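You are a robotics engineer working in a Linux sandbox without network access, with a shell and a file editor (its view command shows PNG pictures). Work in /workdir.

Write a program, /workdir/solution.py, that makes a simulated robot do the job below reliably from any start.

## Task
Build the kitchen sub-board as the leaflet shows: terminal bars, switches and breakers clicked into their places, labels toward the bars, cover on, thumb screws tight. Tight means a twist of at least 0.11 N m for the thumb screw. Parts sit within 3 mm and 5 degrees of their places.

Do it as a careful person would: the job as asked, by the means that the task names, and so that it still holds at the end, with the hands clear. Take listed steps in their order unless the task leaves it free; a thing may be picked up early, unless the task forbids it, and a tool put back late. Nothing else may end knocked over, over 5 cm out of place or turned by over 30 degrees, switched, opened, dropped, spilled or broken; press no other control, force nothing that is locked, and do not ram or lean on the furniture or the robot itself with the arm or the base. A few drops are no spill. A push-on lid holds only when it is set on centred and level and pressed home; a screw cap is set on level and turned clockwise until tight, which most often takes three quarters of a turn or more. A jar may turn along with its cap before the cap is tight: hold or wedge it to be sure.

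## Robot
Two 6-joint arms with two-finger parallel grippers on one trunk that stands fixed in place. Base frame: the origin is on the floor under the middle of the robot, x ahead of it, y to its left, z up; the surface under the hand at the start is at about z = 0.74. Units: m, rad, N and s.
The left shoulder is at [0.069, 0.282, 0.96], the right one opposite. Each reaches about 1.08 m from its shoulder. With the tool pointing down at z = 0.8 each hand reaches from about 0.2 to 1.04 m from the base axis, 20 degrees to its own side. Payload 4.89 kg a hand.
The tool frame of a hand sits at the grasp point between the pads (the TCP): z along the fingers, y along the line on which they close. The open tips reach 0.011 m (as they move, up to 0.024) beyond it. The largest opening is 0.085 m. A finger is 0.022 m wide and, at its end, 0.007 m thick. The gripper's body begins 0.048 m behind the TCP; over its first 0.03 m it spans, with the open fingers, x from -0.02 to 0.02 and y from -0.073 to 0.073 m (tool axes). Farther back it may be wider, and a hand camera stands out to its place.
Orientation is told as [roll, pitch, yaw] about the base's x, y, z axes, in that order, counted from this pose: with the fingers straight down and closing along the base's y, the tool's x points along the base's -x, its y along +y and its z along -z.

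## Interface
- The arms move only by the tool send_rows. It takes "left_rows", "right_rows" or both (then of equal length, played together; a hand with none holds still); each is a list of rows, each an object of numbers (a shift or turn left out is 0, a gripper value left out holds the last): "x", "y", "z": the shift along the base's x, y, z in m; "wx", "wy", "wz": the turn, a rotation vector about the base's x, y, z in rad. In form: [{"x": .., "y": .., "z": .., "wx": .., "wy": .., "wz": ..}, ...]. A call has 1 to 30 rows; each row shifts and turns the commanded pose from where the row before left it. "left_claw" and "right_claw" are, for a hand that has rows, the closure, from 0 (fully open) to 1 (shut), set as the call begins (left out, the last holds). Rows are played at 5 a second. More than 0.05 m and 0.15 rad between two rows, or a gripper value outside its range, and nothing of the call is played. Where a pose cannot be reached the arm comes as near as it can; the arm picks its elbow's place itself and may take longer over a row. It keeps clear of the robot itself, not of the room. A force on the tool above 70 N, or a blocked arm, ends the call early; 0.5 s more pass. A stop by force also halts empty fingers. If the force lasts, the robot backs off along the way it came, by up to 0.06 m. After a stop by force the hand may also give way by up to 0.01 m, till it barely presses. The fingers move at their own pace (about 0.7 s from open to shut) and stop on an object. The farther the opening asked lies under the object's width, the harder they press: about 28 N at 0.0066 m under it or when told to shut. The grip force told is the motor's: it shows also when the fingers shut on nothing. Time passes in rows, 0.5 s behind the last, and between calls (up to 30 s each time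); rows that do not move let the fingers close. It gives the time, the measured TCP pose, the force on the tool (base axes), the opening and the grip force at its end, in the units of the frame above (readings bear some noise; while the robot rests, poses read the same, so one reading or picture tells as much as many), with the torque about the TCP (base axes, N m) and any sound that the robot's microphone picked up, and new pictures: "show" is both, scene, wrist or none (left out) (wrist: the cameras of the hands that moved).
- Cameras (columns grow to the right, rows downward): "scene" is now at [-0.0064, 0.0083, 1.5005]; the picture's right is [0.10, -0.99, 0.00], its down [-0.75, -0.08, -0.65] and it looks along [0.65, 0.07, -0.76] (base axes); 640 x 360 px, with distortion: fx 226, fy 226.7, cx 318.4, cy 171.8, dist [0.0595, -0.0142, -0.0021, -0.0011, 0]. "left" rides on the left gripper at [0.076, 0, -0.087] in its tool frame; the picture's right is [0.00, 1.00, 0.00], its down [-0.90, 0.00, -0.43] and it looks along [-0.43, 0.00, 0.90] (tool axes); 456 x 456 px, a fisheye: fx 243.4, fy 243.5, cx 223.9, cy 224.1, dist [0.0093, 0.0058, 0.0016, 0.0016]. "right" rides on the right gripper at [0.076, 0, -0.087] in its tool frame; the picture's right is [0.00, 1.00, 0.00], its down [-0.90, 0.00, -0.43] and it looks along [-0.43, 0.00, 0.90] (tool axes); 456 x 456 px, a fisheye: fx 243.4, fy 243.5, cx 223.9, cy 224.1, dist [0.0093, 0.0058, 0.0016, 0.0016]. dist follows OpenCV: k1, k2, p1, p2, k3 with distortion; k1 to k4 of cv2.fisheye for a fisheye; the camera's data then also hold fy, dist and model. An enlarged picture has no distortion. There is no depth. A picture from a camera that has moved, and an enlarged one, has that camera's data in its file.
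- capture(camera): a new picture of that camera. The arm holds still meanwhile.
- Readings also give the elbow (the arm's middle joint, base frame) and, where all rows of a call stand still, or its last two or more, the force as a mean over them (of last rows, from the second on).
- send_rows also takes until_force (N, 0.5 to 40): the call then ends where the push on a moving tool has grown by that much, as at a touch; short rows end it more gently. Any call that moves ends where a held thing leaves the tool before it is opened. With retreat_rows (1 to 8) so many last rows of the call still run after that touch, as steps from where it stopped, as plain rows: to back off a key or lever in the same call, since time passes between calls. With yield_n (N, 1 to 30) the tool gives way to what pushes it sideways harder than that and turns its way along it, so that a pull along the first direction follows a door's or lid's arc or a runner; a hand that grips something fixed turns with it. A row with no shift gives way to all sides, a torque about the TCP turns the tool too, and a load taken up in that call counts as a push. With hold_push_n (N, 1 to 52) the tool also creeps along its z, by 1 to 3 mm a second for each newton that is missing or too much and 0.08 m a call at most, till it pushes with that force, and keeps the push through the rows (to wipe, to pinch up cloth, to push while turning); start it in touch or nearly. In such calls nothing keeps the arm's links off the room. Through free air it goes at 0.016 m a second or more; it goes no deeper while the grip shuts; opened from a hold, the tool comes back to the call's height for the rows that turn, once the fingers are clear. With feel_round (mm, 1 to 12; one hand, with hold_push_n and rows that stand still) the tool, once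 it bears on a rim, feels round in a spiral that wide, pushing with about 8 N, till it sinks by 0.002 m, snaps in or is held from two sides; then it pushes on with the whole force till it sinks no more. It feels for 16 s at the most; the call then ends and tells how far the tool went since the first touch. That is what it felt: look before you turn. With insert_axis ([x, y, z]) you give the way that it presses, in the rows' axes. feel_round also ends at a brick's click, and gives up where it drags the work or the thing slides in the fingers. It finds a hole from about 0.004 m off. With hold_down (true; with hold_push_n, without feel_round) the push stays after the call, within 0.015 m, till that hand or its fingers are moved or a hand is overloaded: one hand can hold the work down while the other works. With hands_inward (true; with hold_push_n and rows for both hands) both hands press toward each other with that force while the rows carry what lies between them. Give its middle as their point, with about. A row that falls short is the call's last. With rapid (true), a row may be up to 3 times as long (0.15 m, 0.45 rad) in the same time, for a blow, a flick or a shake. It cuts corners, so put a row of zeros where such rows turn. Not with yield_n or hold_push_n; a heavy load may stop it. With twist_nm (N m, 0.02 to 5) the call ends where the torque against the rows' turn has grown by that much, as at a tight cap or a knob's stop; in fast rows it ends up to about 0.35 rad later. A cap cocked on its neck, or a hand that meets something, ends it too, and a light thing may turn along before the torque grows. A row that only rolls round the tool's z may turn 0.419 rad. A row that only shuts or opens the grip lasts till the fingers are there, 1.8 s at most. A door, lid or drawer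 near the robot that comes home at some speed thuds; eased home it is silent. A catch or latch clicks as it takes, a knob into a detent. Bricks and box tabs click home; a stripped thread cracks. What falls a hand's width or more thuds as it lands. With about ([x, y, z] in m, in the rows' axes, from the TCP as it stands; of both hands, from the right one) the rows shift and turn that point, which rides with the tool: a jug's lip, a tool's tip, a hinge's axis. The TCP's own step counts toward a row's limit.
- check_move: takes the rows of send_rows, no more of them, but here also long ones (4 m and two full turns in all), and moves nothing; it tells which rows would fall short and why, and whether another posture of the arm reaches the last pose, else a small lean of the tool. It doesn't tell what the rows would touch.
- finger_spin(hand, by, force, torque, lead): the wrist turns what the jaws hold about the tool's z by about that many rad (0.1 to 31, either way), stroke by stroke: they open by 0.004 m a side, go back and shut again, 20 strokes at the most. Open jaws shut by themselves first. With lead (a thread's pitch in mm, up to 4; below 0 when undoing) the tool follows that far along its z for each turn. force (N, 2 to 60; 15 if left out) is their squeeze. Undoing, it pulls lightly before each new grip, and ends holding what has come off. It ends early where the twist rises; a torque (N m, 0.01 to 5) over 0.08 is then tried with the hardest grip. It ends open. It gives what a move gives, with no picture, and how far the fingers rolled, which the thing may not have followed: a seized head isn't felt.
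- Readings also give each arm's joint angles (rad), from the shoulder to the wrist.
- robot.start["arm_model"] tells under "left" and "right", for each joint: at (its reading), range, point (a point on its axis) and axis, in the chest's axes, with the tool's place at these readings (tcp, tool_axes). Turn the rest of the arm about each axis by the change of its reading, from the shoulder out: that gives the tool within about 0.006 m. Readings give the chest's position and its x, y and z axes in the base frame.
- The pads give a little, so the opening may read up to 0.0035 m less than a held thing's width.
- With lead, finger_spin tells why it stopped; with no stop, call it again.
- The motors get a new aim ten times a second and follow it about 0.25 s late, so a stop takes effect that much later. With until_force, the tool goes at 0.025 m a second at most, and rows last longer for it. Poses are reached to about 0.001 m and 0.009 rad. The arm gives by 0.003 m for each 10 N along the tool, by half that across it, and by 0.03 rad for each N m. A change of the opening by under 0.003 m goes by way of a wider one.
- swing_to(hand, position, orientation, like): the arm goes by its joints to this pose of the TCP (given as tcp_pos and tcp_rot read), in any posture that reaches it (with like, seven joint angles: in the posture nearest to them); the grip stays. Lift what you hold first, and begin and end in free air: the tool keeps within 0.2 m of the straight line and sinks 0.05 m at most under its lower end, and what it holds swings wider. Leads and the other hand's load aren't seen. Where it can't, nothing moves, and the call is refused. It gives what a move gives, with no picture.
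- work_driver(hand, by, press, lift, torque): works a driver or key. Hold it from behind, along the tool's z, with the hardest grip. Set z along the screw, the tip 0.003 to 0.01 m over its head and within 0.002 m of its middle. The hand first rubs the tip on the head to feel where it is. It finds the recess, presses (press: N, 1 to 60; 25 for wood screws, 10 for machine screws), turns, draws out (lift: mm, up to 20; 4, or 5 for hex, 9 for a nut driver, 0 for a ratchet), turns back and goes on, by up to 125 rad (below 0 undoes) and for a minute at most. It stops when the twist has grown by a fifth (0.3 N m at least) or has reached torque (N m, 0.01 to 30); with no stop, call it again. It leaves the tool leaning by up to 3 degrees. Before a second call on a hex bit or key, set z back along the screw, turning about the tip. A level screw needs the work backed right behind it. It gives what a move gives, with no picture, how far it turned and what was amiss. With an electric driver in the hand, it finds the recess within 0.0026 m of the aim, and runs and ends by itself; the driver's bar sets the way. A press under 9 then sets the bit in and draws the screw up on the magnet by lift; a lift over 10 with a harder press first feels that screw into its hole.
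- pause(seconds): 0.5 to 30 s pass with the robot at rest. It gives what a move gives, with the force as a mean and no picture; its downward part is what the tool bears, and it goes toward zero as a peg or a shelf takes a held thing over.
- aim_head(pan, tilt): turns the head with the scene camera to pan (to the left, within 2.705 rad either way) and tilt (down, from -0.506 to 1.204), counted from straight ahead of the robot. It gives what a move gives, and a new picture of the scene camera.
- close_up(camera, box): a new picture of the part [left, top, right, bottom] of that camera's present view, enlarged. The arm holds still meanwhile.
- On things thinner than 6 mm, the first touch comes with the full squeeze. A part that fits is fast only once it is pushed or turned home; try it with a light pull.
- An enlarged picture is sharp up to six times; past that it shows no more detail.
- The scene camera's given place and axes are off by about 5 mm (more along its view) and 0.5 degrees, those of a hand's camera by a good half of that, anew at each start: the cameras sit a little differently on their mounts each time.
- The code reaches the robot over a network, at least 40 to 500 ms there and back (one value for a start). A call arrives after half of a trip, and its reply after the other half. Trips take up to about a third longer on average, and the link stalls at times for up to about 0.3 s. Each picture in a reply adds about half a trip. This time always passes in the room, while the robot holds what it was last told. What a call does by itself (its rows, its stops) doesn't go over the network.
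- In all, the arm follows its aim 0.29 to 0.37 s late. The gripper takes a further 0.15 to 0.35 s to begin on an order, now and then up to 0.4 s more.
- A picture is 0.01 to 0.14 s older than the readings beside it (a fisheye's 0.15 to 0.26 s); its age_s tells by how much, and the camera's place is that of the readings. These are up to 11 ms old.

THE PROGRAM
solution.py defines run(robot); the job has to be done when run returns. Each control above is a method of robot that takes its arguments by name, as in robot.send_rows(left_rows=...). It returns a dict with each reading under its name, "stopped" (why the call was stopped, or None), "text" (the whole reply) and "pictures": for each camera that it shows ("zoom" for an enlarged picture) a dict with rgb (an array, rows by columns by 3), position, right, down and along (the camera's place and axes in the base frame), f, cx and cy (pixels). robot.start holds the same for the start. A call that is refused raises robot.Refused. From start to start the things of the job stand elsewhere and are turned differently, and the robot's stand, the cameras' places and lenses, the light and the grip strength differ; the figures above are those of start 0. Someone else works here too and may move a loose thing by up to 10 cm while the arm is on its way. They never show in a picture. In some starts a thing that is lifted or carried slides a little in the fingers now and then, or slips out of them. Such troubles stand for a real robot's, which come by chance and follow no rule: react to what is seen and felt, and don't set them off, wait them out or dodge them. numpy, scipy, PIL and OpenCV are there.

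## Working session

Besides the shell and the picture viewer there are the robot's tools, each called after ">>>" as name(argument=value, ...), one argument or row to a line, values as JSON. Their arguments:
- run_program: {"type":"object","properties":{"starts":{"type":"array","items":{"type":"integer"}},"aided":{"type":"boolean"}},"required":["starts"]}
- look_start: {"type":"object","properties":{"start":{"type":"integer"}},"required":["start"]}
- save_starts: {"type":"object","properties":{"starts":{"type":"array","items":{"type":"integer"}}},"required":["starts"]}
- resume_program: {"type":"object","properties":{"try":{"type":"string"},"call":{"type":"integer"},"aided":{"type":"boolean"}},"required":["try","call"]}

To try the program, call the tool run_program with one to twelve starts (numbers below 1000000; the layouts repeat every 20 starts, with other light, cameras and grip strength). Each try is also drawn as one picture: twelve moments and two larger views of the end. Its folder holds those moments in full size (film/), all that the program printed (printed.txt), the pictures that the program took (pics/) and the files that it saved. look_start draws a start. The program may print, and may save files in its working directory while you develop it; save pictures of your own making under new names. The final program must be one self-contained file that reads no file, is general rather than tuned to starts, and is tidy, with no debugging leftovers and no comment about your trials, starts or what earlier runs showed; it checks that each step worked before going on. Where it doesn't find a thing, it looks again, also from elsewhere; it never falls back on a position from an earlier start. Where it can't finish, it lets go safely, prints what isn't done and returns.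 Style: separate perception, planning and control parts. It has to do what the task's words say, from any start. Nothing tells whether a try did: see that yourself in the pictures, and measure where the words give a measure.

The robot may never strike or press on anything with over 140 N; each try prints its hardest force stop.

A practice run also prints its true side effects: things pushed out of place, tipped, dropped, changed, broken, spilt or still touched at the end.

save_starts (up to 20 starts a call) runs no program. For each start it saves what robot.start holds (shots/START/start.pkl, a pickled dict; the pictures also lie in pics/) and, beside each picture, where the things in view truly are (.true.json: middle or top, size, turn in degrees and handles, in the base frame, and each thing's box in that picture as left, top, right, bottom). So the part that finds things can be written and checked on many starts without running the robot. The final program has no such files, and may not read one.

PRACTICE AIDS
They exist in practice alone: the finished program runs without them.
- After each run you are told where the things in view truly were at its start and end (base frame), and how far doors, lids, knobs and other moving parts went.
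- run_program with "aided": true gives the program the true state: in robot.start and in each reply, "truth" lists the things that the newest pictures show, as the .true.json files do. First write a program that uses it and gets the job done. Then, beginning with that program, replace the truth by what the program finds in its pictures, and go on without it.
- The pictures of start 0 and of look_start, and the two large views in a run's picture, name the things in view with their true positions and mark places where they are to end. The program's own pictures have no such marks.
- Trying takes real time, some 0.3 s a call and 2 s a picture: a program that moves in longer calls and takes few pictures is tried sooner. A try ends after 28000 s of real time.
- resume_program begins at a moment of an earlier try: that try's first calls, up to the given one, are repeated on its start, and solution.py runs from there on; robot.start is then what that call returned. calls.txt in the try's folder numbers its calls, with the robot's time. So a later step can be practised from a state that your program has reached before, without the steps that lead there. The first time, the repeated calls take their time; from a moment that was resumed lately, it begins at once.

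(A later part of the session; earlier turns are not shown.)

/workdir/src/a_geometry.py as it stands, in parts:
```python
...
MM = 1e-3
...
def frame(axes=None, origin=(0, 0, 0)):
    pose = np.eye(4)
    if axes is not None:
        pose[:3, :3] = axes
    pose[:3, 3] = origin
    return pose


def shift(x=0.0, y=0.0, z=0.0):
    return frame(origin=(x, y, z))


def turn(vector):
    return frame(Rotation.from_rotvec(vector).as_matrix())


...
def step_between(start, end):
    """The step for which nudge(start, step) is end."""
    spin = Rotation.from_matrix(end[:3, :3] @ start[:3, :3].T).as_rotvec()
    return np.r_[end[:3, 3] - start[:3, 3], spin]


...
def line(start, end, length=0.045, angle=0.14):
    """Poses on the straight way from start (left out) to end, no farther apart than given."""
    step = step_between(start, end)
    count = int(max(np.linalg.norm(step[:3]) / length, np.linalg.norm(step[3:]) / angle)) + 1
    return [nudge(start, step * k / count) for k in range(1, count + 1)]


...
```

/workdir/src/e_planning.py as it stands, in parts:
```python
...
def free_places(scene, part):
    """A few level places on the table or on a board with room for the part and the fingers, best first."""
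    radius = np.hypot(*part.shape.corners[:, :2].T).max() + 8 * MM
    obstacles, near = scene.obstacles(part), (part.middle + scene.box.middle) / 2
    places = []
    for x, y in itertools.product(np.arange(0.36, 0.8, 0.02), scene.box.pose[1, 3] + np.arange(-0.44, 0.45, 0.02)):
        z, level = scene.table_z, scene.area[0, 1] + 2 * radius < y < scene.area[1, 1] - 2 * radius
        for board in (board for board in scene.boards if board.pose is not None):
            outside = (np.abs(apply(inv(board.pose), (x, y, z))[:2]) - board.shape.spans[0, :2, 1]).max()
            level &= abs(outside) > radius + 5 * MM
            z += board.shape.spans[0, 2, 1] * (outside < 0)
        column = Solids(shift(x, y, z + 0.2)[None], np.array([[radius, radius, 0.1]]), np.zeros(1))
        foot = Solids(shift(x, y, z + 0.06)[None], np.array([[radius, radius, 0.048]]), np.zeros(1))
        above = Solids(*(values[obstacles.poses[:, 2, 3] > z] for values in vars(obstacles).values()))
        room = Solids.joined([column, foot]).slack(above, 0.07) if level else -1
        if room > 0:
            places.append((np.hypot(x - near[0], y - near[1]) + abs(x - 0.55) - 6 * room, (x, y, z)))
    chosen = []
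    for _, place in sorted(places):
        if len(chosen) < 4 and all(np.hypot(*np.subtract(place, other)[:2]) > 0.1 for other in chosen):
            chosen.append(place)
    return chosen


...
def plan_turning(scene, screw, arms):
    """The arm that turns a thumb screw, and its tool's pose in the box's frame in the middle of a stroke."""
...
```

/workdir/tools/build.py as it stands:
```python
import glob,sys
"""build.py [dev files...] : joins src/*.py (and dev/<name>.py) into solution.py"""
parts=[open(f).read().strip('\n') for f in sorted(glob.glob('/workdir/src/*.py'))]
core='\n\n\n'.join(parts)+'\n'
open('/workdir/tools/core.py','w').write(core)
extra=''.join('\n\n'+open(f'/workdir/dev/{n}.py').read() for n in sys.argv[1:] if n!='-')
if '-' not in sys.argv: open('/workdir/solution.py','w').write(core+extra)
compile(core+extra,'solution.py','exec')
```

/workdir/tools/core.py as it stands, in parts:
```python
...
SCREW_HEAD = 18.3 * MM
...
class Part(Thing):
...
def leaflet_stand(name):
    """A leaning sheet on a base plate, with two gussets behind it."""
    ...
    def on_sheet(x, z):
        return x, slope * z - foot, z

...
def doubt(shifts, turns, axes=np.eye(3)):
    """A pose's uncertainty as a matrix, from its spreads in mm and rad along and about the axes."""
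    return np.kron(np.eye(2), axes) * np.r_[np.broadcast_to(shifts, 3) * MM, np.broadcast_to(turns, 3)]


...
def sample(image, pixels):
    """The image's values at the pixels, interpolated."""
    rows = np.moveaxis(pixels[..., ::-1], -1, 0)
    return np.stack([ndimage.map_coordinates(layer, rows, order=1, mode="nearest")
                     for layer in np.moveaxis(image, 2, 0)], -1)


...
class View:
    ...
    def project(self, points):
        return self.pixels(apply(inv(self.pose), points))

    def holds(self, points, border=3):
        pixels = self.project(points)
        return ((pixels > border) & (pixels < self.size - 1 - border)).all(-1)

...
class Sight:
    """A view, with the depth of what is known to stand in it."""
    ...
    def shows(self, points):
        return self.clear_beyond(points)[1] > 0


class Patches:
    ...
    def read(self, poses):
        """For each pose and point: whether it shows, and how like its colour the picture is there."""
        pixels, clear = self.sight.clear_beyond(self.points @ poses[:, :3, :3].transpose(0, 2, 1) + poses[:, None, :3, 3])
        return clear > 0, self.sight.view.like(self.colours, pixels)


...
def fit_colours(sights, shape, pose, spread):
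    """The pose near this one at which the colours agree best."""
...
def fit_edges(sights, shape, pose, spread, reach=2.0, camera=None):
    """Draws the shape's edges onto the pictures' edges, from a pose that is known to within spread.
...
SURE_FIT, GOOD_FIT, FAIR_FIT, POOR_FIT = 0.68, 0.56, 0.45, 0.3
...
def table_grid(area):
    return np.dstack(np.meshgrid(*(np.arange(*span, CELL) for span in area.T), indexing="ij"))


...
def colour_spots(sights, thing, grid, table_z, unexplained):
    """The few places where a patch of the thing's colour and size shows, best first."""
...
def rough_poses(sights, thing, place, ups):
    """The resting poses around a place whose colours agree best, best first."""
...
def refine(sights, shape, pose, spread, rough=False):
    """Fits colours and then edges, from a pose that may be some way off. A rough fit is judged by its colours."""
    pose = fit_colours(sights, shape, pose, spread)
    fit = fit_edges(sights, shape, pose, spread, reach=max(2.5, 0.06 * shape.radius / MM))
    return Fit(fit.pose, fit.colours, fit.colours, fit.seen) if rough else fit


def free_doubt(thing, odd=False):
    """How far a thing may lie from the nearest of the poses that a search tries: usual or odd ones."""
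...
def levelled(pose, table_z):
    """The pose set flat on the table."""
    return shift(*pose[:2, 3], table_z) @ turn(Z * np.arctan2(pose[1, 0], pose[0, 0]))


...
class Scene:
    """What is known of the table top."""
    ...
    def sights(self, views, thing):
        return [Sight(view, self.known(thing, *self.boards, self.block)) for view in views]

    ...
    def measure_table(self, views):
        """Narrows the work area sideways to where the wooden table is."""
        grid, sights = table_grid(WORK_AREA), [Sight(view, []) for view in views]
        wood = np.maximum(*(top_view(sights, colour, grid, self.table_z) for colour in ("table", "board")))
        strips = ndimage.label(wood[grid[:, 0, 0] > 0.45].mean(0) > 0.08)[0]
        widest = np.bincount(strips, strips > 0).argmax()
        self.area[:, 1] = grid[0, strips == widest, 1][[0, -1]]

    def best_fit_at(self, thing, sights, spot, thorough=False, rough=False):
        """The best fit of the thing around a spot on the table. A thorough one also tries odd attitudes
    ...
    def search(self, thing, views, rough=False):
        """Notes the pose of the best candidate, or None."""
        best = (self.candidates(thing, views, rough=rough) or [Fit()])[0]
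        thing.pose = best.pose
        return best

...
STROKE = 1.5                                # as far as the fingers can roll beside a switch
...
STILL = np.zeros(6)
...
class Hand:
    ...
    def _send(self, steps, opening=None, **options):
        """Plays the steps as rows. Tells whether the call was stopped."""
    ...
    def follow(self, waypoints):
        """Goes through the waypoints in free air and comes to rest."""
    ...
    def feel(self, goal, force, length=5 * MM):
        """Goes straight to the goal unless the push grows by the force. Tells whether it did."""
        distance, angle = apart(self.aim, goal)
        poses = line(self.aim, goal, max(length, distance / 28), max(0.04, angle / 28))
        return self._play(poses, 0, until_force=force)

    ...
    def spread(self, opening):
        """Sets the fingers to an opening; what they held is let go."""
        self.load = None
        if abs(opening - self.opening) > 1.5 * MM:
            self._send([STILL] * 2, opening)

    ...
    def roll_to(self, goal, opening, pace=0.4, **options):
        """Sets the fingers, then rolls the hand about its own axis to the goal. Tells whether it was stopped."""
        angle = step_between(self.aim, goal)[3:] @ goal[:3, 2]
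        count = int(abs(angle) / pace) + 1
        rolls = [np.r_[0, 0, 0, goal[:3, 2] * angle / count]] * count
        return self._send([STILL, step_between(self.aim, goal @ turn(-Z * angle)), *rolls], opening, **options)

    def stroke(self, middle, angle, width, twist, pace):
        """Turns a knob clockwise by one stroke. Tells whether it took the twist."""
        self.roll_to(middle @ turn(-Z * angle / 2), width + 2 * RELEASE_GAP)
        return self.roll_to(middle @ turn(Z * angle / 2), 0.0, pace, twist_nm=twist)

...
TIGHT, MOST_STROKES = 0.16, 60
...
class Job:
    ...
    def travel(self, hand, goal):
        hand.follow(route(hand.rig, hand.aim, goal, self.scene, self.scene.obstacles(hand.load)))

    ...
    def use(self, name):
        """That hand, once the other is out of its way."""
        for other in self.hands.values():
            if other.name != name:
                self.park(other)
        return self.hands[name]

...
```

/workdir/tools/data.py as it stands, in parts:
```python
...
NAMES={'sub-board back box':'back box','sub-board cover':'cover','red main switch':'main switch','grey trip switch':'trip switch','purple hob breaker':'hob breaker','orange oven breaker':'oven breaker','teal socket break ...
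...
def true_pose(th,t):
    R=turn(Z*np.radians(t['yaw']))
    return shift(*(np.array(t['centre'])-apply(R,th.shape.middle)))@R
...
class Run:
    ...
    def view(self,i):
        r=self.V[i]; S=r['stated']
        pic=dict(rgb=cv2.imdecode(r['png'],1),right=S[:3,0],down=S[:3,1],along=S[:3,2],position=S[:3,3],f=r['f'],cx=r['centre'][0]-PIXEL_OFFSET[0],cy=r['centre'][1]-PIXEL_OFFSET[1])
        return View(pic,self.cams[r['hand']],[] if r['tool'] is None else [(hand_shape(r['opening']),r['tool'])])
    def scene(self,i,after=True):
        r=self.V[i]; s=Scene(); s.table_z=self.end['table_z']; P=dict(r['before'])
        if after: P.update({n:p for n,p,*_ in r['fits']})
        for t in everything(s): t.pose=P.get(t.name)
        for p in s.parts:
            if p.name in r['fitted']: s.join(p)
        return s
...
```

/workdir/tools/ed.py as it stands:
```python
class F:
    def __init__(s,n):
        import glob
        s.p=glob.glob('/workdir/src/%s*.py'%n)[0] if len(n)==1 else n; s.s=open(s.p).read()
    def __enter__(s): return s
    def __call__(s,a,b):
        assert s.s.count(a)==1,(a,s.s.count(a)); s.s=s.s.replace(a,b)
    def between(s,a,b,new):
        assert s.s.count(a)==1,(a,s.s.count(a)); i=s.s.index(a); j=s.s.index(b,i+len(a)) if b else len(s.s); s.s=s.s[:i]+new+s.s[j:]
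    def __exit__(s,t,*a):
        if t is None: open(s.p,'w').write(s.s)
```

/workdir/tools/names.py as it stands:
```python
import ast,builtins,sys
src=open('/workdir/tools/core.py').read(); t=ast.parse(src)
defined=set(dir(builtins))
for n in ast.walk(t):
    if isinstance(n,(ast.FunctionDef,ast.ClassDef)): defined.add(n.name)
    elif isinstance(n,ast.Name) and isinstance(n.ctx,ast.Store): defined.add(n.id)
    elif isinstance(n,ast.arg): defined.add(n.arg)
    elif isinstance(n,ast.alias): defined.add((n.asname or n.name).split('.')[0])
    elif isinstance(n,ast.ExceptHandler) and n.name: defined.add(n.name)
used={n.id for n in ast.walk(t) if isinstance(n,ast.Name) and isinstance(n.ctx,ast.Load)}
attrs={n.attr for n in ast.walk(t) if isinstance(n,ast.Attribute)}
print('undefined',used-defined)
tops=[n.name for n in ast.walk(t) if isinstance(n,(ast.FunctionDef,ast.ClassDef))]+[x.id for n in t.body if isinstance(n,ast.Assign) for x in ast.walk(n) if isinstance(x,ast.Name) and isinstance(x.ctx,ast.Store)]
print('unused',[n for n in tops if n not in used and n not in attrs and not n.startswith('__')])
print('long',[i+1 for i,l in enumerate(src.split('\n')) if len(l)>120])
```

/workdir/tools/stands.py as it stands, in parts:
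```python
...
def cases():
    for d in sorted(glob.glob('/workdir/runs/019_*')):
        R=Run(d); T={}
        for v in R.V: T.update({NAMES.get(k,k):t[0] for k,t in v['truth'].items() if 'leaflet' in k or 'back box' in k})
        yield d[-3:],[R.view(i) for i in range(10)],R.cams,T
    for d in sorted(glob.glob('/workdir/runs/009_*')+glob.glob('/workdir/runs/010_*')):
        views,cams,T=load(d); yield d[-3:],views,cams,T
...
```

```bash
cd /workdir; export OMP_NUM_THREADS=1 OPENBLAS_NUM_THREADS=1; cat tools/o0.txt; PYTHONPATH=tools python - <<'EOF'
from ed import F
with F('d') as r:
    r.between('''    """Fits colours and then edges''','def free_doubt','''    """Fits colours and then edges, from a pose that may be some way off. A rough fit is one for cameras
    that are not calibrated: its edges are judged in each sight by itself."""
    pose, reach = fit_colours(sights, shape, pose, spread), max(2.5, 0.06 * shape.radius / MM)
    fit = fit_edges(sights, shape, pose, spread, reach)
    if rough:
        singles = [fit_edges([sight], shape, fit.pose, doubt(5, 0.008), reach / 2) for sight in sights]
        fit.edges = np.average([one.edges for one in singles], weights=[one.seen + 0.001 for one in singles])
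    return fit


''')
    r('''            if fit.merit < GOOD_FIT:
                fit = self.best_fit_at(stand, sights, pose[:2, 3])
''','')
    r('''            sights, pose = self.sights(views, stand), levelled(stand.pose, self.table_z)
            fit = refine(sights, stand.shape, pose, doubt((8, 8, 0.3), (0.001, 0.001, 0.03)))
''','''            fit = refine(self.sights(views, stand), stand.shape, levelled(stand.pose, self.table_z),
                         doubt((8, 8, 0.3), (0.001, 0.001, 0.03)))
''')
    r('''and places on top of other things; a rough one goes by colours alone."""''','''and places on top of other things."""''')
EOF
python tools/build.py -; cd tools; cat > t16.py <<'EOF'
from stands import *
OTHER={0:(1.1,-.362),1:(1.1,-.362),10:(1.15,-.461),12:(1.15,-.262),6:(1.1,-.362)}
for tag,views,cams,T in cases():
    if tag not in sys.argv[1:]: continue
    T.setdefault('spares box leaflet',dict(centre=[*OTHER.get(int(tag)%20,(0,0)),0.8725],yaw=0))
    for cam in cams.values(): cam.correction=frame()
    s=Scene(); s.measure_table(views[:8]); f=s.search(s.box,views[:8],rough=True); print(tag,'box e%.2f c%.2f'%(f.edges,f.colours),step_between(true_pose(s.box,T['back box']),f.pose)[[0,1,5]])
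    for st,k in zip(s.stands,('leaflet stand','spares box leaflet')):
        P=true_pose(st,T[k]); sights=s.sights(views,st); g=table_grid(s.area); t0=time.time()
        for spot in colour_spots(sights,st,g[g[:,0,0]>0.7],0.74,True)[:1]:
            near=[x for x in sights if x.view.holds(np.r_[spot,0.87],-130)]; o=[]
            for p in rough_poses(near,st,np.r_[spot,0.74],st.ups):
                f=refine(near,st.shape,p,free_doubt(st),True); o.append('%s e%.2f c%.2f'%(step_between(P,f.pose)[[0,1,5]],f.edges,f.colours))
            print('  ',*o,'%.0fs'%(time.time()-t0))
        st.pose=P
EOF
(python t16.py 112 114 > o0.txt 2>&1 &) ; python t16.py 412 400 407 > o1.txt 2>&1;  cat o0.txt o1.txt;  awk '/== tightening the first/,0' ../runs/019_start418/log.txt | grep -v "claw': 0\.[67]" | cut -c1-170 | head -60
```

```text
400     3    -0   -0.6 c0.75 |   -17    70 -165.0 c0.59 |     3     0   -0.2 |     1     1 -179.9 81s
412     5    -0    0.1 c0.81 |     0    -2  179.6 c0.65 |     4     1   -0.0 |   -13     2   -0.0 87s
112     5    -1    0.6 c0.84 |    -3     0   -0.4 c0.63 |     3     0    0.0 |     1     1   -0.2 90s
114     5    -7    0.1 c0.80 |     4     1   -0.1 c0.71 |     1     0    0.1 |     1     1   -0.1 38s
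112 box e0.74 c0.61 [0.   0.   0.02]
   [ 0.01  0.   -3.14] e0.68 c0.81 [ 0.01 -0.    0.01] e0.85 c0.84 [ 0.02 -0.01  2.66] e0.22 c0.66 [ 0.04 -0.06 -2.46] e0.19 c0.64 13s
   [ 0.    0.   -0.01] e0.64 c0.62 [ 0.   -0.   -3.14] e0.45 c0.63 [-0.05  0.01  2.9 ] e0.11 c0.54 [-0.02  0.05  0.41] e0.12 c0.54 11s
114 box e0.67 c0.68 [ 0.  0. -0.]
   [ 0.   -0.   -3.14] e0.46 c0.76 [ 0.   -0.01  0.  ] e0.84 c0.81 [ 0.03 -0.01  2.72] e0.23 c0.66 [-0.01 -0.01  0.35] e0.21 c0.73 11s
   [ 0.  0. -0.] e0.51 c0.71 [0.   0.   3.14] e0.51 c0.68 [-0.13  0.17 -1.43] e0.28 c0.71 [-0.03  0.05  0.49] e0.15 c0.65 11s
400 box e0.68 c0.65 [ 0. -0.  0.]
   [ 0.   -0.    3.13] e0.46 c0.73 [ 0.   -0.   -0.01] e0.86 c0.76 [-0.01  0.08  2.71] e0.15 c0.64 [-0.03 -0.    0.5 ] e0.18 c0.69 11s
   [-0.    0.03  0.2 ] e0.14 c0.56 [-0.01  0.06 -2.92] e0.12 c0.59 [-0.13  0.16 -1.48] e0.25 c0.63 [ 0.    0.   -0.06] e0.32 c0.57 10s
407 box e0.74 c0.70 [ 0. -0.  0.]
   [0.   0.   3.14] e0.49 c0.74 [-0.    0.01 -0.  ] e0.82 c0.82 [ 0.04  0.03 -2.51] e0.19 c0.64 [0.01 0.05 2.62] e0.16 c0.61 14s
   [0.   0.02 0.02] e0.54 c0.73 [ 0.    0.01 -3.13] e0.57 c0.66 [-0.03 -0.06  2.41] e0.09 c0.49 [-0.12  0.18 -1.56] e0.39 c0.54 9s
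412 box e0.80 c0.59 [ 0.    0.   -0.01]
   [ 0.01 -0.    3.14] e0.67 c0.79 [ 0. -0.  0.] e0.88 c0.81 [ 0.02 -0.01  2.66] e0.23 c0.64 [ 0.03 -0.07 -2.5 ] e0.18 c0.62 13s
   [-0. -0. -0.] e0.55 c0.62 [ 0.   -0.    3.14] e0.52 c0.64 [-0.05  0.01 -0.26] e0.14 c0.56 [-0.06 -0.01  2.45] e0.10 c0.47 9s
331   810 == tightening the first thumb screw
331   810   TIGHTEN
334   816   see back box v111 e0.64 c0.73 s0.7 [516.9 -29.9 774.6] y-55.5 t0.0 | true d[0.9 0.1 -0.4] y-55 t0
336   820   see back box v112 e0.71 c0.75 s0.5 [518.2 -30.8 774.3] y-55.5 t0.0 | true d[2.2 -0.8 -0.7] y-55 t0
337   822     l 2 {'until_force': 4} [452.3 41.4 858.1] F [0 0 -0] Tz 0.02 w23.3 g0  
338   824     l 4 {'until_force': 4} [453.0 39.9 838.4] F [0 0 1] Tz -0.01 w23.3 g0  
340   829     l 10 {'twist_nm': 0.16, 'left_claw': 1.0} [450.1 38.4 839.0] F [-11 -4 4] Tz 0.01 w18.9 g39  
342   835     l 10 {'twist_nm': 0.16, 'left_claw': 1.0} [450.2 39.1 838.1] F [-5 -1 1] Tz 0.04 w18.7 g39  
344   842     l 10 {'twist_nm': 0.16, 'left_claw': 1.0} [450.0 38.3 838.8] F [-5 -5 1] Tz 0.02 w18.8 g38  
346   848     l 10 {'twist_nm': 0.16, 'left_claw': 1.0} [450.2 38.9 838.5] F [-8 -3 2] Tz 0.02 w18.4 g39  
348   854     l 10 {'twist_nm': 0.16, 'left_claw': 1.0} [450.5 38.6 838.2] F [-7 -8 1] Tz 0.03 w18.5 g39  
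350   860     l 10 {'twist_nm': 0.16, 'left_claw': 1.0} [450.7 39.1 838.4] F [-7 -4 0] Tz 0.05 w18.4 g39  
352   865     l 10 {'twist_nm': 0.16, 'left_claw': 1.0} [451.9 39.9 838.2] F [1 1 0] Tz -0.05 w18.7 g39 8: the torque grew by the amount asked;  
354   871     l 15 {'twist_nm': 0.16, 'left_claw': 1.0} [451.3 40.3 839.2] F [-4 -2 3] Tz 0.05 w18.5 g38  
356   877     l 10 {'twist_nm': 0.16, 'left_claw': 1.0} [450.9 39.8 839.0] F [-4 -1 3] Tz 0.00 w18.8 g39  
358   882     l 10 {'twist_nm': 0.16, 'left_claw': 1.0} [452.8 40.7 838.7] F [0 1 1] Tz -0.03 w18.3 g39 4: the torque grew by the amount asked;  
360   888     l 15 {'twist_nm': 0.16, 'left_claw': 1.0} [451.4 40.4 839.0] F [-1 -4 -1] Tz 0.01 w18.6 g39  
362   894     l 10 {'twist_nm': 0.16, 'left_claw': 1.0} [450.7 39.6 838.2] F [-6 -5 -1] Tz 0.00 w18.7 g39  
364   900     l 10 {'twist_nm': 0.16, 'left_claw': 1.0} [450.7 39.2 839.1] F [-6 -1 5] Tz 0.04 w18.6 g39  
366   906     l 10 {'twist_nm': 0.16, 'left_claw': 1.0} [450.7 39.8 838.5] F [-4 -3 1] Tz 0.05 w18.7 g39  
368   912     l 10 {'twist_nm': 0.16, 'left_claw': 1.0} [450.8 39.4 839.2] F [-6 -5 3] Tz 0.03 w18.4 g39  
370   918     l 10 {'twist_nm': 0.16, 'left_claw': 1.0} [450.9 39.4 838.4] F [-6 -2 2] Tz 0.02 w18.5 g39  
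372   924     l 10 {'twist_nm': 0.16, 'left_claw': 1.0} [451.0 40.0 839.1] F [-7 -2 4] Tz 0.04 w18.8 g39  
374   930     l 10 {'twist_nm': 0.16, 'left_claw': 1.0} [450.8 40.2 838.5] F [-5 -2 0] Tz 0.05 w18.8 g39  
376   936     l 10 {'twist_nm': 0.16, 'left_claw': 1.0} [450.8 39.4 839.1] F [-5 -1 3] Tz 0.04 w18.5 g38  
378   941     l 10 {'twist_nm': 0.16, 'left_claw': 1.0} [452.8 40.3 838.1] F [0 0 -0] Tz -0.01 w19.0 g39 7: the torque grew by the amount asked;  
380   947     l 15 {'twist_nm': 0.16, 'left_claw': 1.0} [451.9 39.6 839.3] F [0 -4 -1] Tz 0.04 w18.8 g39  
382   953     l 10 {'twist_nm': 0.16, 'left_claw': 1.0} [450.9 40.0 838.2] F [-4 -1 0] Tz 0.06 w18.9 g39  
384   959     l 10 {'twist_nm': 0.16, 'left_claw': 1.0} [451.0 40.1 839.2] F [-7 -1 5] Tz 0.08 w18.8 g39  
386   965     l 10 {'twist_nm': 0.16, 'left_claw': 1.0} [451.1 40.4 839.2] F [-5 -1 -0] Tz 0.02 w18.7 g39  
388   971     l 10 {'twist_nm': 0.16, 'left_claw': 1.0} [452.1 40.0 838.2] F [-1 -0 0] Tz -0.02 w18.9 g39 9: the torque grew by the amount asked;  
390   977     l 15 {'twist_nm': 0.16, 'left_claw': 1.0} [451.8 40.0 838.7] F [-0 1 1] Tz 0.01 w18.9 g39  
392   982     l 10 {'twist_nm': 0.16, 'left_claw': 1.0} [450.9 40.1 838.5] F [-4 1 -0] Tz 0.01 w18.7 g39  
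394   988     l 10 {'twist_nm': 0.16, 'left_claw': 1.0} [451.2 40.0 838.9] F [-3 -2 0] Tz 0.00 w18.3 g39  
396   995     l 10 {'twist_nm': 0.16, 'left_claw': 1.0} [451.0 39.9 838.9] F [-4 -2 1] Tz 0.03 w18.5 g39  
398  1001     l 10 {'twist_nm': 0.16, 'left_claw': 1.0} [451.0 39.7 838.0] F [-2 -4 -0] Tz 0.04 w18.6 g39  
400  1005     l 10 {'twist_nm': 0.16, 'left_claw': 1.0} [453.0 40.8 838.7] F [-1 1 1] Tz -0.16 w18.9 g39 5: the torque grew by the amount asked;  
402  1009     l 15 {'twist_nm': 0.16, 'left_claw': 1.0} [452.5 40.5 839.0] F [1 1 -0] Tz -0.17 w18.8 g39 5: the torque grew by the amount asked;  
404  1012 == tightening the second thumb screw
404  1012   TIGHTEN
408  1025   see back box v113 e0.77 c0.74 s0.6 [516.7 -29.1 774.0] y-55.7 t0.0 | true d[-0.3 0.9 -1.0] y-56 t0
410  1029   see back box v114 e0.77 c0.73 s0.5 [517.0 -29.1 773.6] y-55.7 t0.0 | true d[-0.0 0.9 -1.4] y-56 t0
411  1031     r 2 {'until_force': 4} [560.3 -116.7 858.3] F [-1 -0 -0] Tz 0.00 w23.0 g0  
412  1033     r 5 {'until_force': 4} [560.5 -116.0 839.4] F [0 0 1] Tz 0.01 w23.0 g0  
414  1038     r 10 {'twist_nm': 0.16, 'right_claw': 1.0} [559.9 -116.5 838.6] F [-1 1 -0] Tz 0.03 w18.9 g39  
416  1043     r 10 {'twist_nm': 0.16, 'right_claw': 1.0} [559.9 -116.6 838.4] F [-0 -3 -0] Tz -0.01 w19.0 g39  
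418  1049     r 10 {'twist_nm': 0.16, 'right_claw': 1.0} [559.7 -116.9 838.3] F [-2 -4 1] Tz 0.03 w18.9 g38  
420  1054     r 10 {'twist_nm': 0.16, 'right_claw': 1.0} [559.7 -116.8 838.1] F [1 0 0] Tz -0.04 w18.2 g38 7: the torque grew by the amount asked;  
422  1060     r 15 {'twist_nm': 0.16, 'right_claw': 1.0} [559.3 -116.1 838.0] F [0 4 0] Tz 0.04 w18.6 g39  
424  1065     r 10 {'twist_nm': 0.16, 'right_claw': 1.0} [559.1 -116.8 838.3] F [1 1 0] Tz -0.05 w19.1 g39 7: the torque grew by the amount asked;  
426  1071     r 15 {'twist_nm': 0.16, 'right_claw': 1.0} [559.3 -115.8 837.9] F [2 3 -0] Tz 0.03 w18.6 g39  
428  1077     r 10 {'twist_nm': 0.16, 'right_claw': 1.0} [559.7 -116.7 839.0] F [0 -1 2] Tz 0.03 w18.7 g39  
430  1082     r 10 {'twist_nm': 0.16, 'right_claw': 1.0} [559.6 -116.9 838.1] F [1 -0 0] Tz -0.09 w18.8 g39 7: the torque grew by the amount asked;  
432  1088     r 15 {'twist_nm': 0.16, 'right_claw': 1.0} [559.5 -116.5 838.4] F [0 -1 0] Tz 0.04 w18.6 g39  
434  1094     r 10 {'twist_nm': 0.16, 'right_claw': 1.0} [559.7 -116.7 838.3] F [1 -0 0] Tz -0.04 w18.7 g39 7: the torque grew by the amount asked;  
436  1101     r 15 {'twist_nm': 0.16, 'right_claw': 1.0} [559.7 -116.5 838.2] F [0 1 1] Tz 0.08 w18.4 g39  
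438  1105     r 10 {'twist_nm': 0.16, 'right_claw': 1.0} [558.7 -116.1 838.4] F [-2 0 0] Tz -0.10 w18.4 g39 7: the torque grew by the amount asked;  
440  1112     r 15 {'twist_nm': 0.16, 'right_claw': 1.0} [559.6 -116.9 838.2] F [-2 -4 1] Tz 0.06 w18.5 g39  
442  1118     r 10 {'twist_nm': 0.16, 'right_claw': 1.0} [559.6 -117.0 838.2] F [-2 -1 0] Tz -0.08 w18.2 g38 8: the torque grew by the amount asked;  
444  1125     r 15 {'twist_nm': 0.16, 'right_claw': 1.0} [559.1 -116.8 838.2] F [-2 -4 0] Tz 0.08 w18.6 g39  
```

```bash
cd /workdir; for s in 401 405 408 410 411 414 418; do echo "== $s"; awk '/== tightening the first/,0' runs/019_start$s/log.txt | grep -E "twist|== tight" | sed -E 's/.*== tight.*/\n/; s/.* (10|15) \{.*Tz ([-0-9.]+) w[0-9.]+ g[0-9]+ ?([0-9]*).*/\1:\2:\3/; s/^10:/ /; s/^15:/ s/; s/:$//; s/0\././' | tr -d '\n' | sed 's/$/\n/'; done | cut -c1-700; grep -c . runs/019_start418/printed.txt; sed -n 440,447p runs/019_start418/calls.txt | cut -c1-300
```

```text
== 401
 .02 .01 .06 -.07:7 s.04 .06 .05 -.08:7 s.03 -.01 .00 .01 .01 .03 .01 -.05:7 s.03 .05 .01 .00 .07 .05 .08 -.02:5 s.03 .00:9 s.04 .04 -.03:9 s.01 .04 .06 -.17:5 s-.20:4 .01 .02 .05 .01 .01 .04 -.01 .00 .02 .06 .01 .02 .02 .01 .04 .01 .05 .05 .01 .01 .03 .00 .02 .03 .00 -.13:6 s-.17:5
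== 405
 .01 .04 .01 .05 .01 .02 .01 .03 .05 .03 -.01:7 s.02 .04 -.02 .06 .05 .03 .05 .03 .01 .00 .03 .03 .07 -.01 .02 -.12:7 s-.15:5 .01 .02 -.08:7 s.04 -.03 .00 .03 .03 .00 .04 .03 .03 -.01 .04 .06 .03 .00 .02 .00 .04 .00 .02 -.01 .06 .02 .00 -.11:7 s-.11:5
== 408
 .00 .00:2361   849     l 14 {'twist_nm': .16, 'left_claw': 1.0} [569.2 186.7 840.2] F [3 -1 2] Tz -0.02 w18.9 g43   .02:4 s.03 .00 -.01 .03 .00 .03 .05 .01 .00 .02 .02 .04 .02 .02 .00 .00 .05 .05 .03 .03 .03 .00 .05 .07 .16 -.20:4 s-.20:5 .01 .02 .03 .01 .04 .01 .02 .02 .01 .00 -.02 .02 .03 .02 .01 .01 .01 .00 -.06 .00 .03 .05 -.02 .03 .07 -.14:5 s-.12:5
== 410
 .03 .02 .03 .05 .03 .03 .05 .06 .06 .05 .00 -.06:8 s.03 -.05 -.01 .02 .02 .00 .02 .05 .03 .04 .01 .06 .02 .01 -.23:6 s-.16:4 .03 .04 -.03 .02 -.07:7 s.03 .02 .03 -.01 .02 .01 -.01 -.12:8 s.06 .02 .02 -.01 -.01 -.03 .01:9 s-.02 .03 .00 -.04:8 s-.07 -.02 .00 .01 .05 -.11:6 s-.13:7
== 411
 .02 .02 .02 -.03 .05 .00 .02 .05 .05 .02 .05 .02 .02 .04:2 s.02 .02 .01 .01 -.04 -.04 -.04 .01 .00 .03 .01 .01 -.16:10 s-.15:5 -.02 .01 -.02 .03 .14 .06 .05 .02 -.02 -.12:9 s.02 .02 -.05 .03 .01 .04 .05 -.02:10 s-.01 -.02:8 s-.01 .03 -.03:4 s.04 -.05:10 s.04 .07 .04 .02 .00 -.15:6 s-.14:4
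== 414
 .04 .04 .04 .04 .04 -.01 .05 -.02 .04 .02 .04 .05 -.01 .01 .05 .04 .02 .04 .03 .05 .05 -.01 .03 .03 .04 -.08:6 s-.16:5 .02 .01 -.02 .00 .00 .01 .03 .03 .04 .02 .05 .06 .00 .02 .00 .02 .04 .02 .01 .03 .01 .01 -.01 .03 .07 -.09:6 s-.14:5
== 418
 .01 .04 .02 .02 .03 .05 -.05:8 s.05 .00 -.03:4 s.01 .00 .04 .05 .03 .02 .04 .05 .04 -.01:7 s.04 .06 .08 .02 -.02:9 s.01 .01 .00 .03 .04 -.16:5 s-.17:5 .03 -.01 .03 -.04:7 s.04 -.05:7 s.03 .03 -.09:7 s.04 -.04:7 s.08 -.10:7 s.06 -.08:8 s.08 .07 .26 -.09:7 s.03 .03 .01 -.04:6 s.06 -.06:7 s.02 -.04:6 s-.14:14
1
440 1111.9 s send_rows
441 1114.3 s send_rows
442 1117.8 s send_rows
443 1120.0 s send_rows
444 1125.2 s send_rows
445 1127.4 s send_rows
446 1131.0 s send_rows
447 1133.6 s send_rows
```

```bash
cd /workdir; export OMP_NUM_THREADS=1 OPENBLAS_NUM_THREADS=1; PYTHONPATH=tools python - <<'EOF'
from ed import F
with F('a') as r:
    r('''    """A thing of one colour made of flat convex panels, given by their corners. The blocks only enclose it."""''','''    """A thing made of flat convex panels (corners, front colour, back colour). The blocks only enclose it."""''')
    r('''        self.panels = [np.array(panel, float) * MM for panel in panels]
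''','''        self.panels = [np.array(panel[0], float) * MM for panel in panels]
        self.colours = np.array([colour for panel in panels for colour in panel[1:]] + ["nothing"])
''')
    r('''            inward = np.cross(normal, sides)
            run = (corners[0] - eye) @ normal / (rays @ normal + 1e-12)
''','''            inward, height = np.cross(normal, sides), (eye - corners[0]) @ normal
            run = -height / (rays @ normal + 1e-12)
''')
    r('run[met], index','run[met], 2 * index + (height < 0)')
with F('b') as r:
    r('def leaflet_stand(name):','def leaflet_stand(name, front):')
    r.between('    panels = [[on_sheet(-half, 0)','    blocks = [(-half, half, -foot','''    panels = [([on_sheet(-half, 0), on_sheet(half, 0), on_sheet(half, top), on_sheet(-half, top)], front, "paper"),
              ([(-half, -foot, 1), (half, -foot, 1), (half, foot, 1), (-half, foot, 1)], "paper", "paper"),
              *(([on_sheet(x, 0), (x, foot - 4, 0), on_sheet(x, gusset)], "paper", "paper") for x in (-126, 126))]
''')
with F('c') as r:
    r('''    ("paper", (-0.022, -0.078, 0.15), (0.010, 0.020, 0.30)),
''','')
    r('''    ("dark", (-0.016''','''    ("card", (-0.022, -0.078, 0.15), (0.011, 0.022, 0.28)),
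    ("dark", (-0.016''')
with F('d') as r:
    r('[leaflet_stand("leaflet stand"), leaflet_stand("other stand")]','[leaflet_stand("leaflet stand", "paper"), leaflet_stand("other stand", "card")]')
EOF
python tools/build.py -; cd tools; (python t16.py 112 114 118 > o0.txt 2>&1 &) ; python t16.py 412 400 407 > o1.txt 2>&1; sleep 10; cat o0.txt o1.txt
```

```text
400 box e0.68 c0.65 [ 0.   -0.    0.01]
   [ 0.   -0.    3.12] e0.46 c0.79 [ 0.   -0.   -0.01] e0.86 c0.82 [ 0.06  0.   -2.66] e0.27 c0.67 [-0.01  0.    0.44] e0.19 c0.69 10s
   [-0.   -0.   -0.01] e0.62 c0.62 [0.01 0.07 0.44] e0.17 c0.49 [-0.05  0.02  2.79] e0.15 c0.30 [-0.1  -0.04  1.87] e0.13 c0.41 7s
407 box e0.74 c0.70 [ 0. -0.  0.]
   [-0.    0.01 -0.  ] e0.83 c0.72 [-0.    0.01  3.14] e0.45 c0.63 [ 0.05  0.04 -2.51] e0.16 c0.58 [0.09 0.14 1.81] e0.19 c0.62 14s
   [0.   0.01 0.04] e0.50 c0.70 [ 0.   -0.   -0.05] e0.26 c0.66 [-0.02 -0.04  2.56] e0.09 c0.35 [ 0.    0.01 -3.12] e0.51 c0.46 10s
412 box e0.80 c0.59 [ 0.    0.   -0.01]
   [ 0.01 -0.    3.14] e0.67 c0.76 [ 0. -0.  0.] e0.88 c0.80 [ 0.04 -0.01  2.63] e0.20 c0.62 [ 0.05 -0.07 -2.47] e0.19 c0.60 10s
   [-0. -0. -0.] e0.58 c0.54 [-0.02  0.07  0.37] e0.19 c0.52 [ 0.   -0.    3.04] e0.24 c0.39 [-0.08 -0.01  2.22] e0.09 c0.38 10s
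```

```bash
cd /workdir; cat tools/o0.txt; grep -n "FIND\|!!" runs/019_start4{01,05,08,10,11,14,18}/log.txt | cut -c1-150; cd tools;  cat > t17.py <<'EOF'
from data import *
for d in sorted(glob.glob('/workdir/runs/01[4-9]_*')):
    try: R=Run(d)
    except Exception as e: continue
    last={}; out=[]
    for i,v in enumerate(R.V):
        for k,ts in v['truth'].items():
            if 'screw' in k or 'board' in k and 'parts' in k: continue
            t=ts[0]; c=np.array(t['centre'])
            if k in last:
                dd=np.linalg.norm((c-last[k][0])[:2]); n=NAMES.get(k,k)
                if dd>0.012 and v['load']!=n and last[k][1]!=n and n not in v['fitted'] and R.V[i-1]['load']!=n: out.append('%s v%d %.0fmm'%(n[:10],i,dd*1e3))
            last[k]=(c,v['load'])
    print(d[-12:],out[:8])
EOF
python t17.py
```

```text
runs/019_start401/log.txt:270:273   735 !! insert it slipped in the fingers
runs/019_start401/log.txt:278:293   780   FIND
runs/019_start411/log.txt:104:112   365 !! insert it slipped in the fingers
runs/019_start411/log.txt:158:174   518 !! insert it slipped in the fingers
runs/019_start411/log.txt:171:195   567   FIND
runs/019_start414/log.txt:57: 64   313   FIND
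014_start205 []
014_start216 []
015_start205 []
016_start205 []
017_start216 []
017_start303 []
017_start309 []
018_start303 []
019_start400 []
019_start401 ['cover v89 31mm']
019_start402 []
019_start404 []
019_start405 []
019_start407 []
019_start408 []
019_start410 []
019_start411 []
019_start412 []
019_start414 ['blue termi v26 70mm']
019_start418 []
```

```bash
cd /workdir; export OMP_NUM_THREADS=1 OPENBLAS_NUM_THREADS=1; PYTHONPATH=tools python - <<'EOF'
from ed import F
with F('d') as r:
    r('''                if best.weight < SURE_FIT:
                    fit = self.best_fit_at''','''                if best.weight < GOOD_FIT:
                    fit = self.best_fit_at''')
with F('f') as r:
    r('''        self.pressing = np''','''        self.twist = -reply[f"{self.name}_wrist_torque"][2]
        self.pressing = np''')
with F('g') as r:
    r('''                if hand.stroke(grip, STROKE, SCREW_HEAD, TIGHT, 0.2) and hand.stroke(grip, 0.6, SCREW_HEAD, TIGHT, 0.05):
                    self.tight.append(screw)
                    return
''','''                if hand.stroke(grip, STROKE, SCREW_HEAD, TIGHT, 0.2):
                    if all(hand.stroke(grip, 0.35, SCREW_HEAD, TIGHT, 0.04) for _ in range(2)):
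                        self.tight.append(screw)
                        return
''')
    r('TIGHT, MOST_STROKES = 0.16, 60','TIGHT, MOST_STROKES = 0.17, 60')
EOF
python tools/build.py -; cd tools; cat > t18.py <<'EOF'
from data import *
ims=[]
for d in sorted(glob.glob('/workdir/runs/019_*'))[::2]:
    R=Run(d); g=table_grid(np.array([(0.0,-0.9),(1.4,0.9)])); P=np.dstack([g,np.full(g.shape[:2],0.74)]); im=np.zeros((*g.shape[:2],3))
    for i in (8,9,1,2,5,6,0,3,4,7):
        v=R.view(i); m=Sight(v,[]).shows(P); im[m]=sample(v.rgb,v.project(P[m]))
    im=cv2.resize(im[::-1,::-1].astype(np.uint8),None,fx=1.5,fy=1.5)
    for x in (0.2,0.3,0.4): cv2.line(im,(0,int((1.4-x)*300)),(20,int((1.4-x)*300)),(255,0,0),1)
    ims.append(im)
cv2.imwrite('../view/a.png',np.vstack([np.hstack(ims[:3]),np.hstack(ims[3:6])])[...,::-1])
EOF
python t18.py
```

```text
(no output)
```

View /workdir/view/a.png

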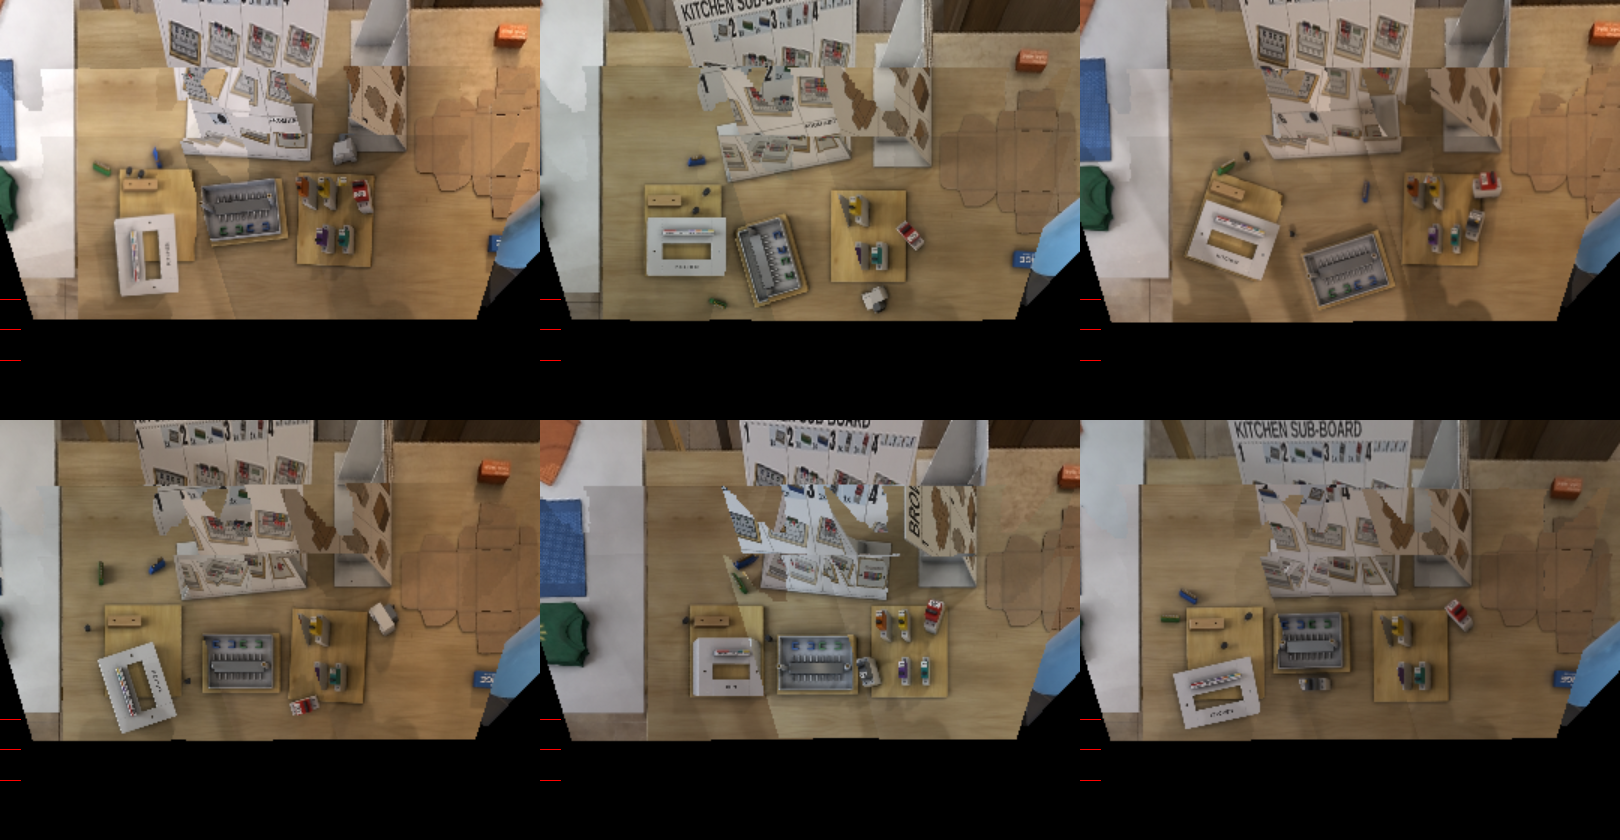

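```bash
cd /workdir; export OMP_NUM_THREADS=1 OPENBLAS_NUM_THREADS=1; sed -i 's/np.arange(0.36, 0.8, 0.02), scene.box/np.arange(0.38, 0.8, 0.02), scene.box/' src/e_planning.py; cat > dev/strip.py <<'EOF'
_tighten = Job.tighten
def _probe(self, screw):
    _tighten(self, screw)
    y = self.scene.box.pose[1, 3]
    if screw is not self.scene.parts[-1] or not LOG.get('probe'): return
    for screw, sign, twists in ((self.scene.parts[-1], -1, (0.06, 0.09, 0.12, 0.15, 0.18, 0.22)), (self.scene.parts[-2], 1, (0.17, 0.2, 0.25, 0.3, 0.4, 0.5, 0.7))):
        arm, tool = plan_turning(self.scene, screw, [h.arm for h in self.hands.values()]); hand = self.use(arm.name); grip = self.scene.box.pose @ tool
        self.travel(hand, shift(z=0.03) @ grip); hand.spread(SCREW_HEAD + 5 * MM); hand.feel(grip, 4); say('== probe', sign)
        for t in twists:
            st = hand.stroke(grip, sign * 0.8, SCREW_HEAD, t, 0.03); a = step_between(grip @ turn(-Z * sign * 0.4), hand.pose)[5]
            hand._send([STILL] * 4); say('  probe', t, st, 'angle %.3f' % a, 'twist %.3f' % hand.twist)
            if not st: break
        hand.roll_to(grip, SCREW_HEAD + 5 * MM); hand.follow([shift(z=0.03) @ hand.aim])
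Job.tighten = _probe
_run2 = run
def run(robot):
    t = next(k for k in robot.start['truth'] if 'back box' in k['name'])
    LOG['probe'] = any(abs(t['centre'][0] - x) < 0.002 and abs(t['centre'][1] - y) < 0.002 for x, y in PROBES)
    _run2(robot)
EOF
python - <<'EOF'
import re
t=open('/workdir/tab.txt').read()
P=[tuple(map(float,re.search(r'== %d .*\n  back box +(\S+) (\S+)'%k,t).groups())) for k in (6,13)]
open('/workdir/dev/strip.py','a').write('PROBES = %r\n'%P); print(P)
EOF
python tools/build.py log strip; python tools/names.py
```

```text
[(0.554, 0.074), (0.553, 0.068)]
undefined set()
unused []
long [634, 1374, 1375, 1855]
```

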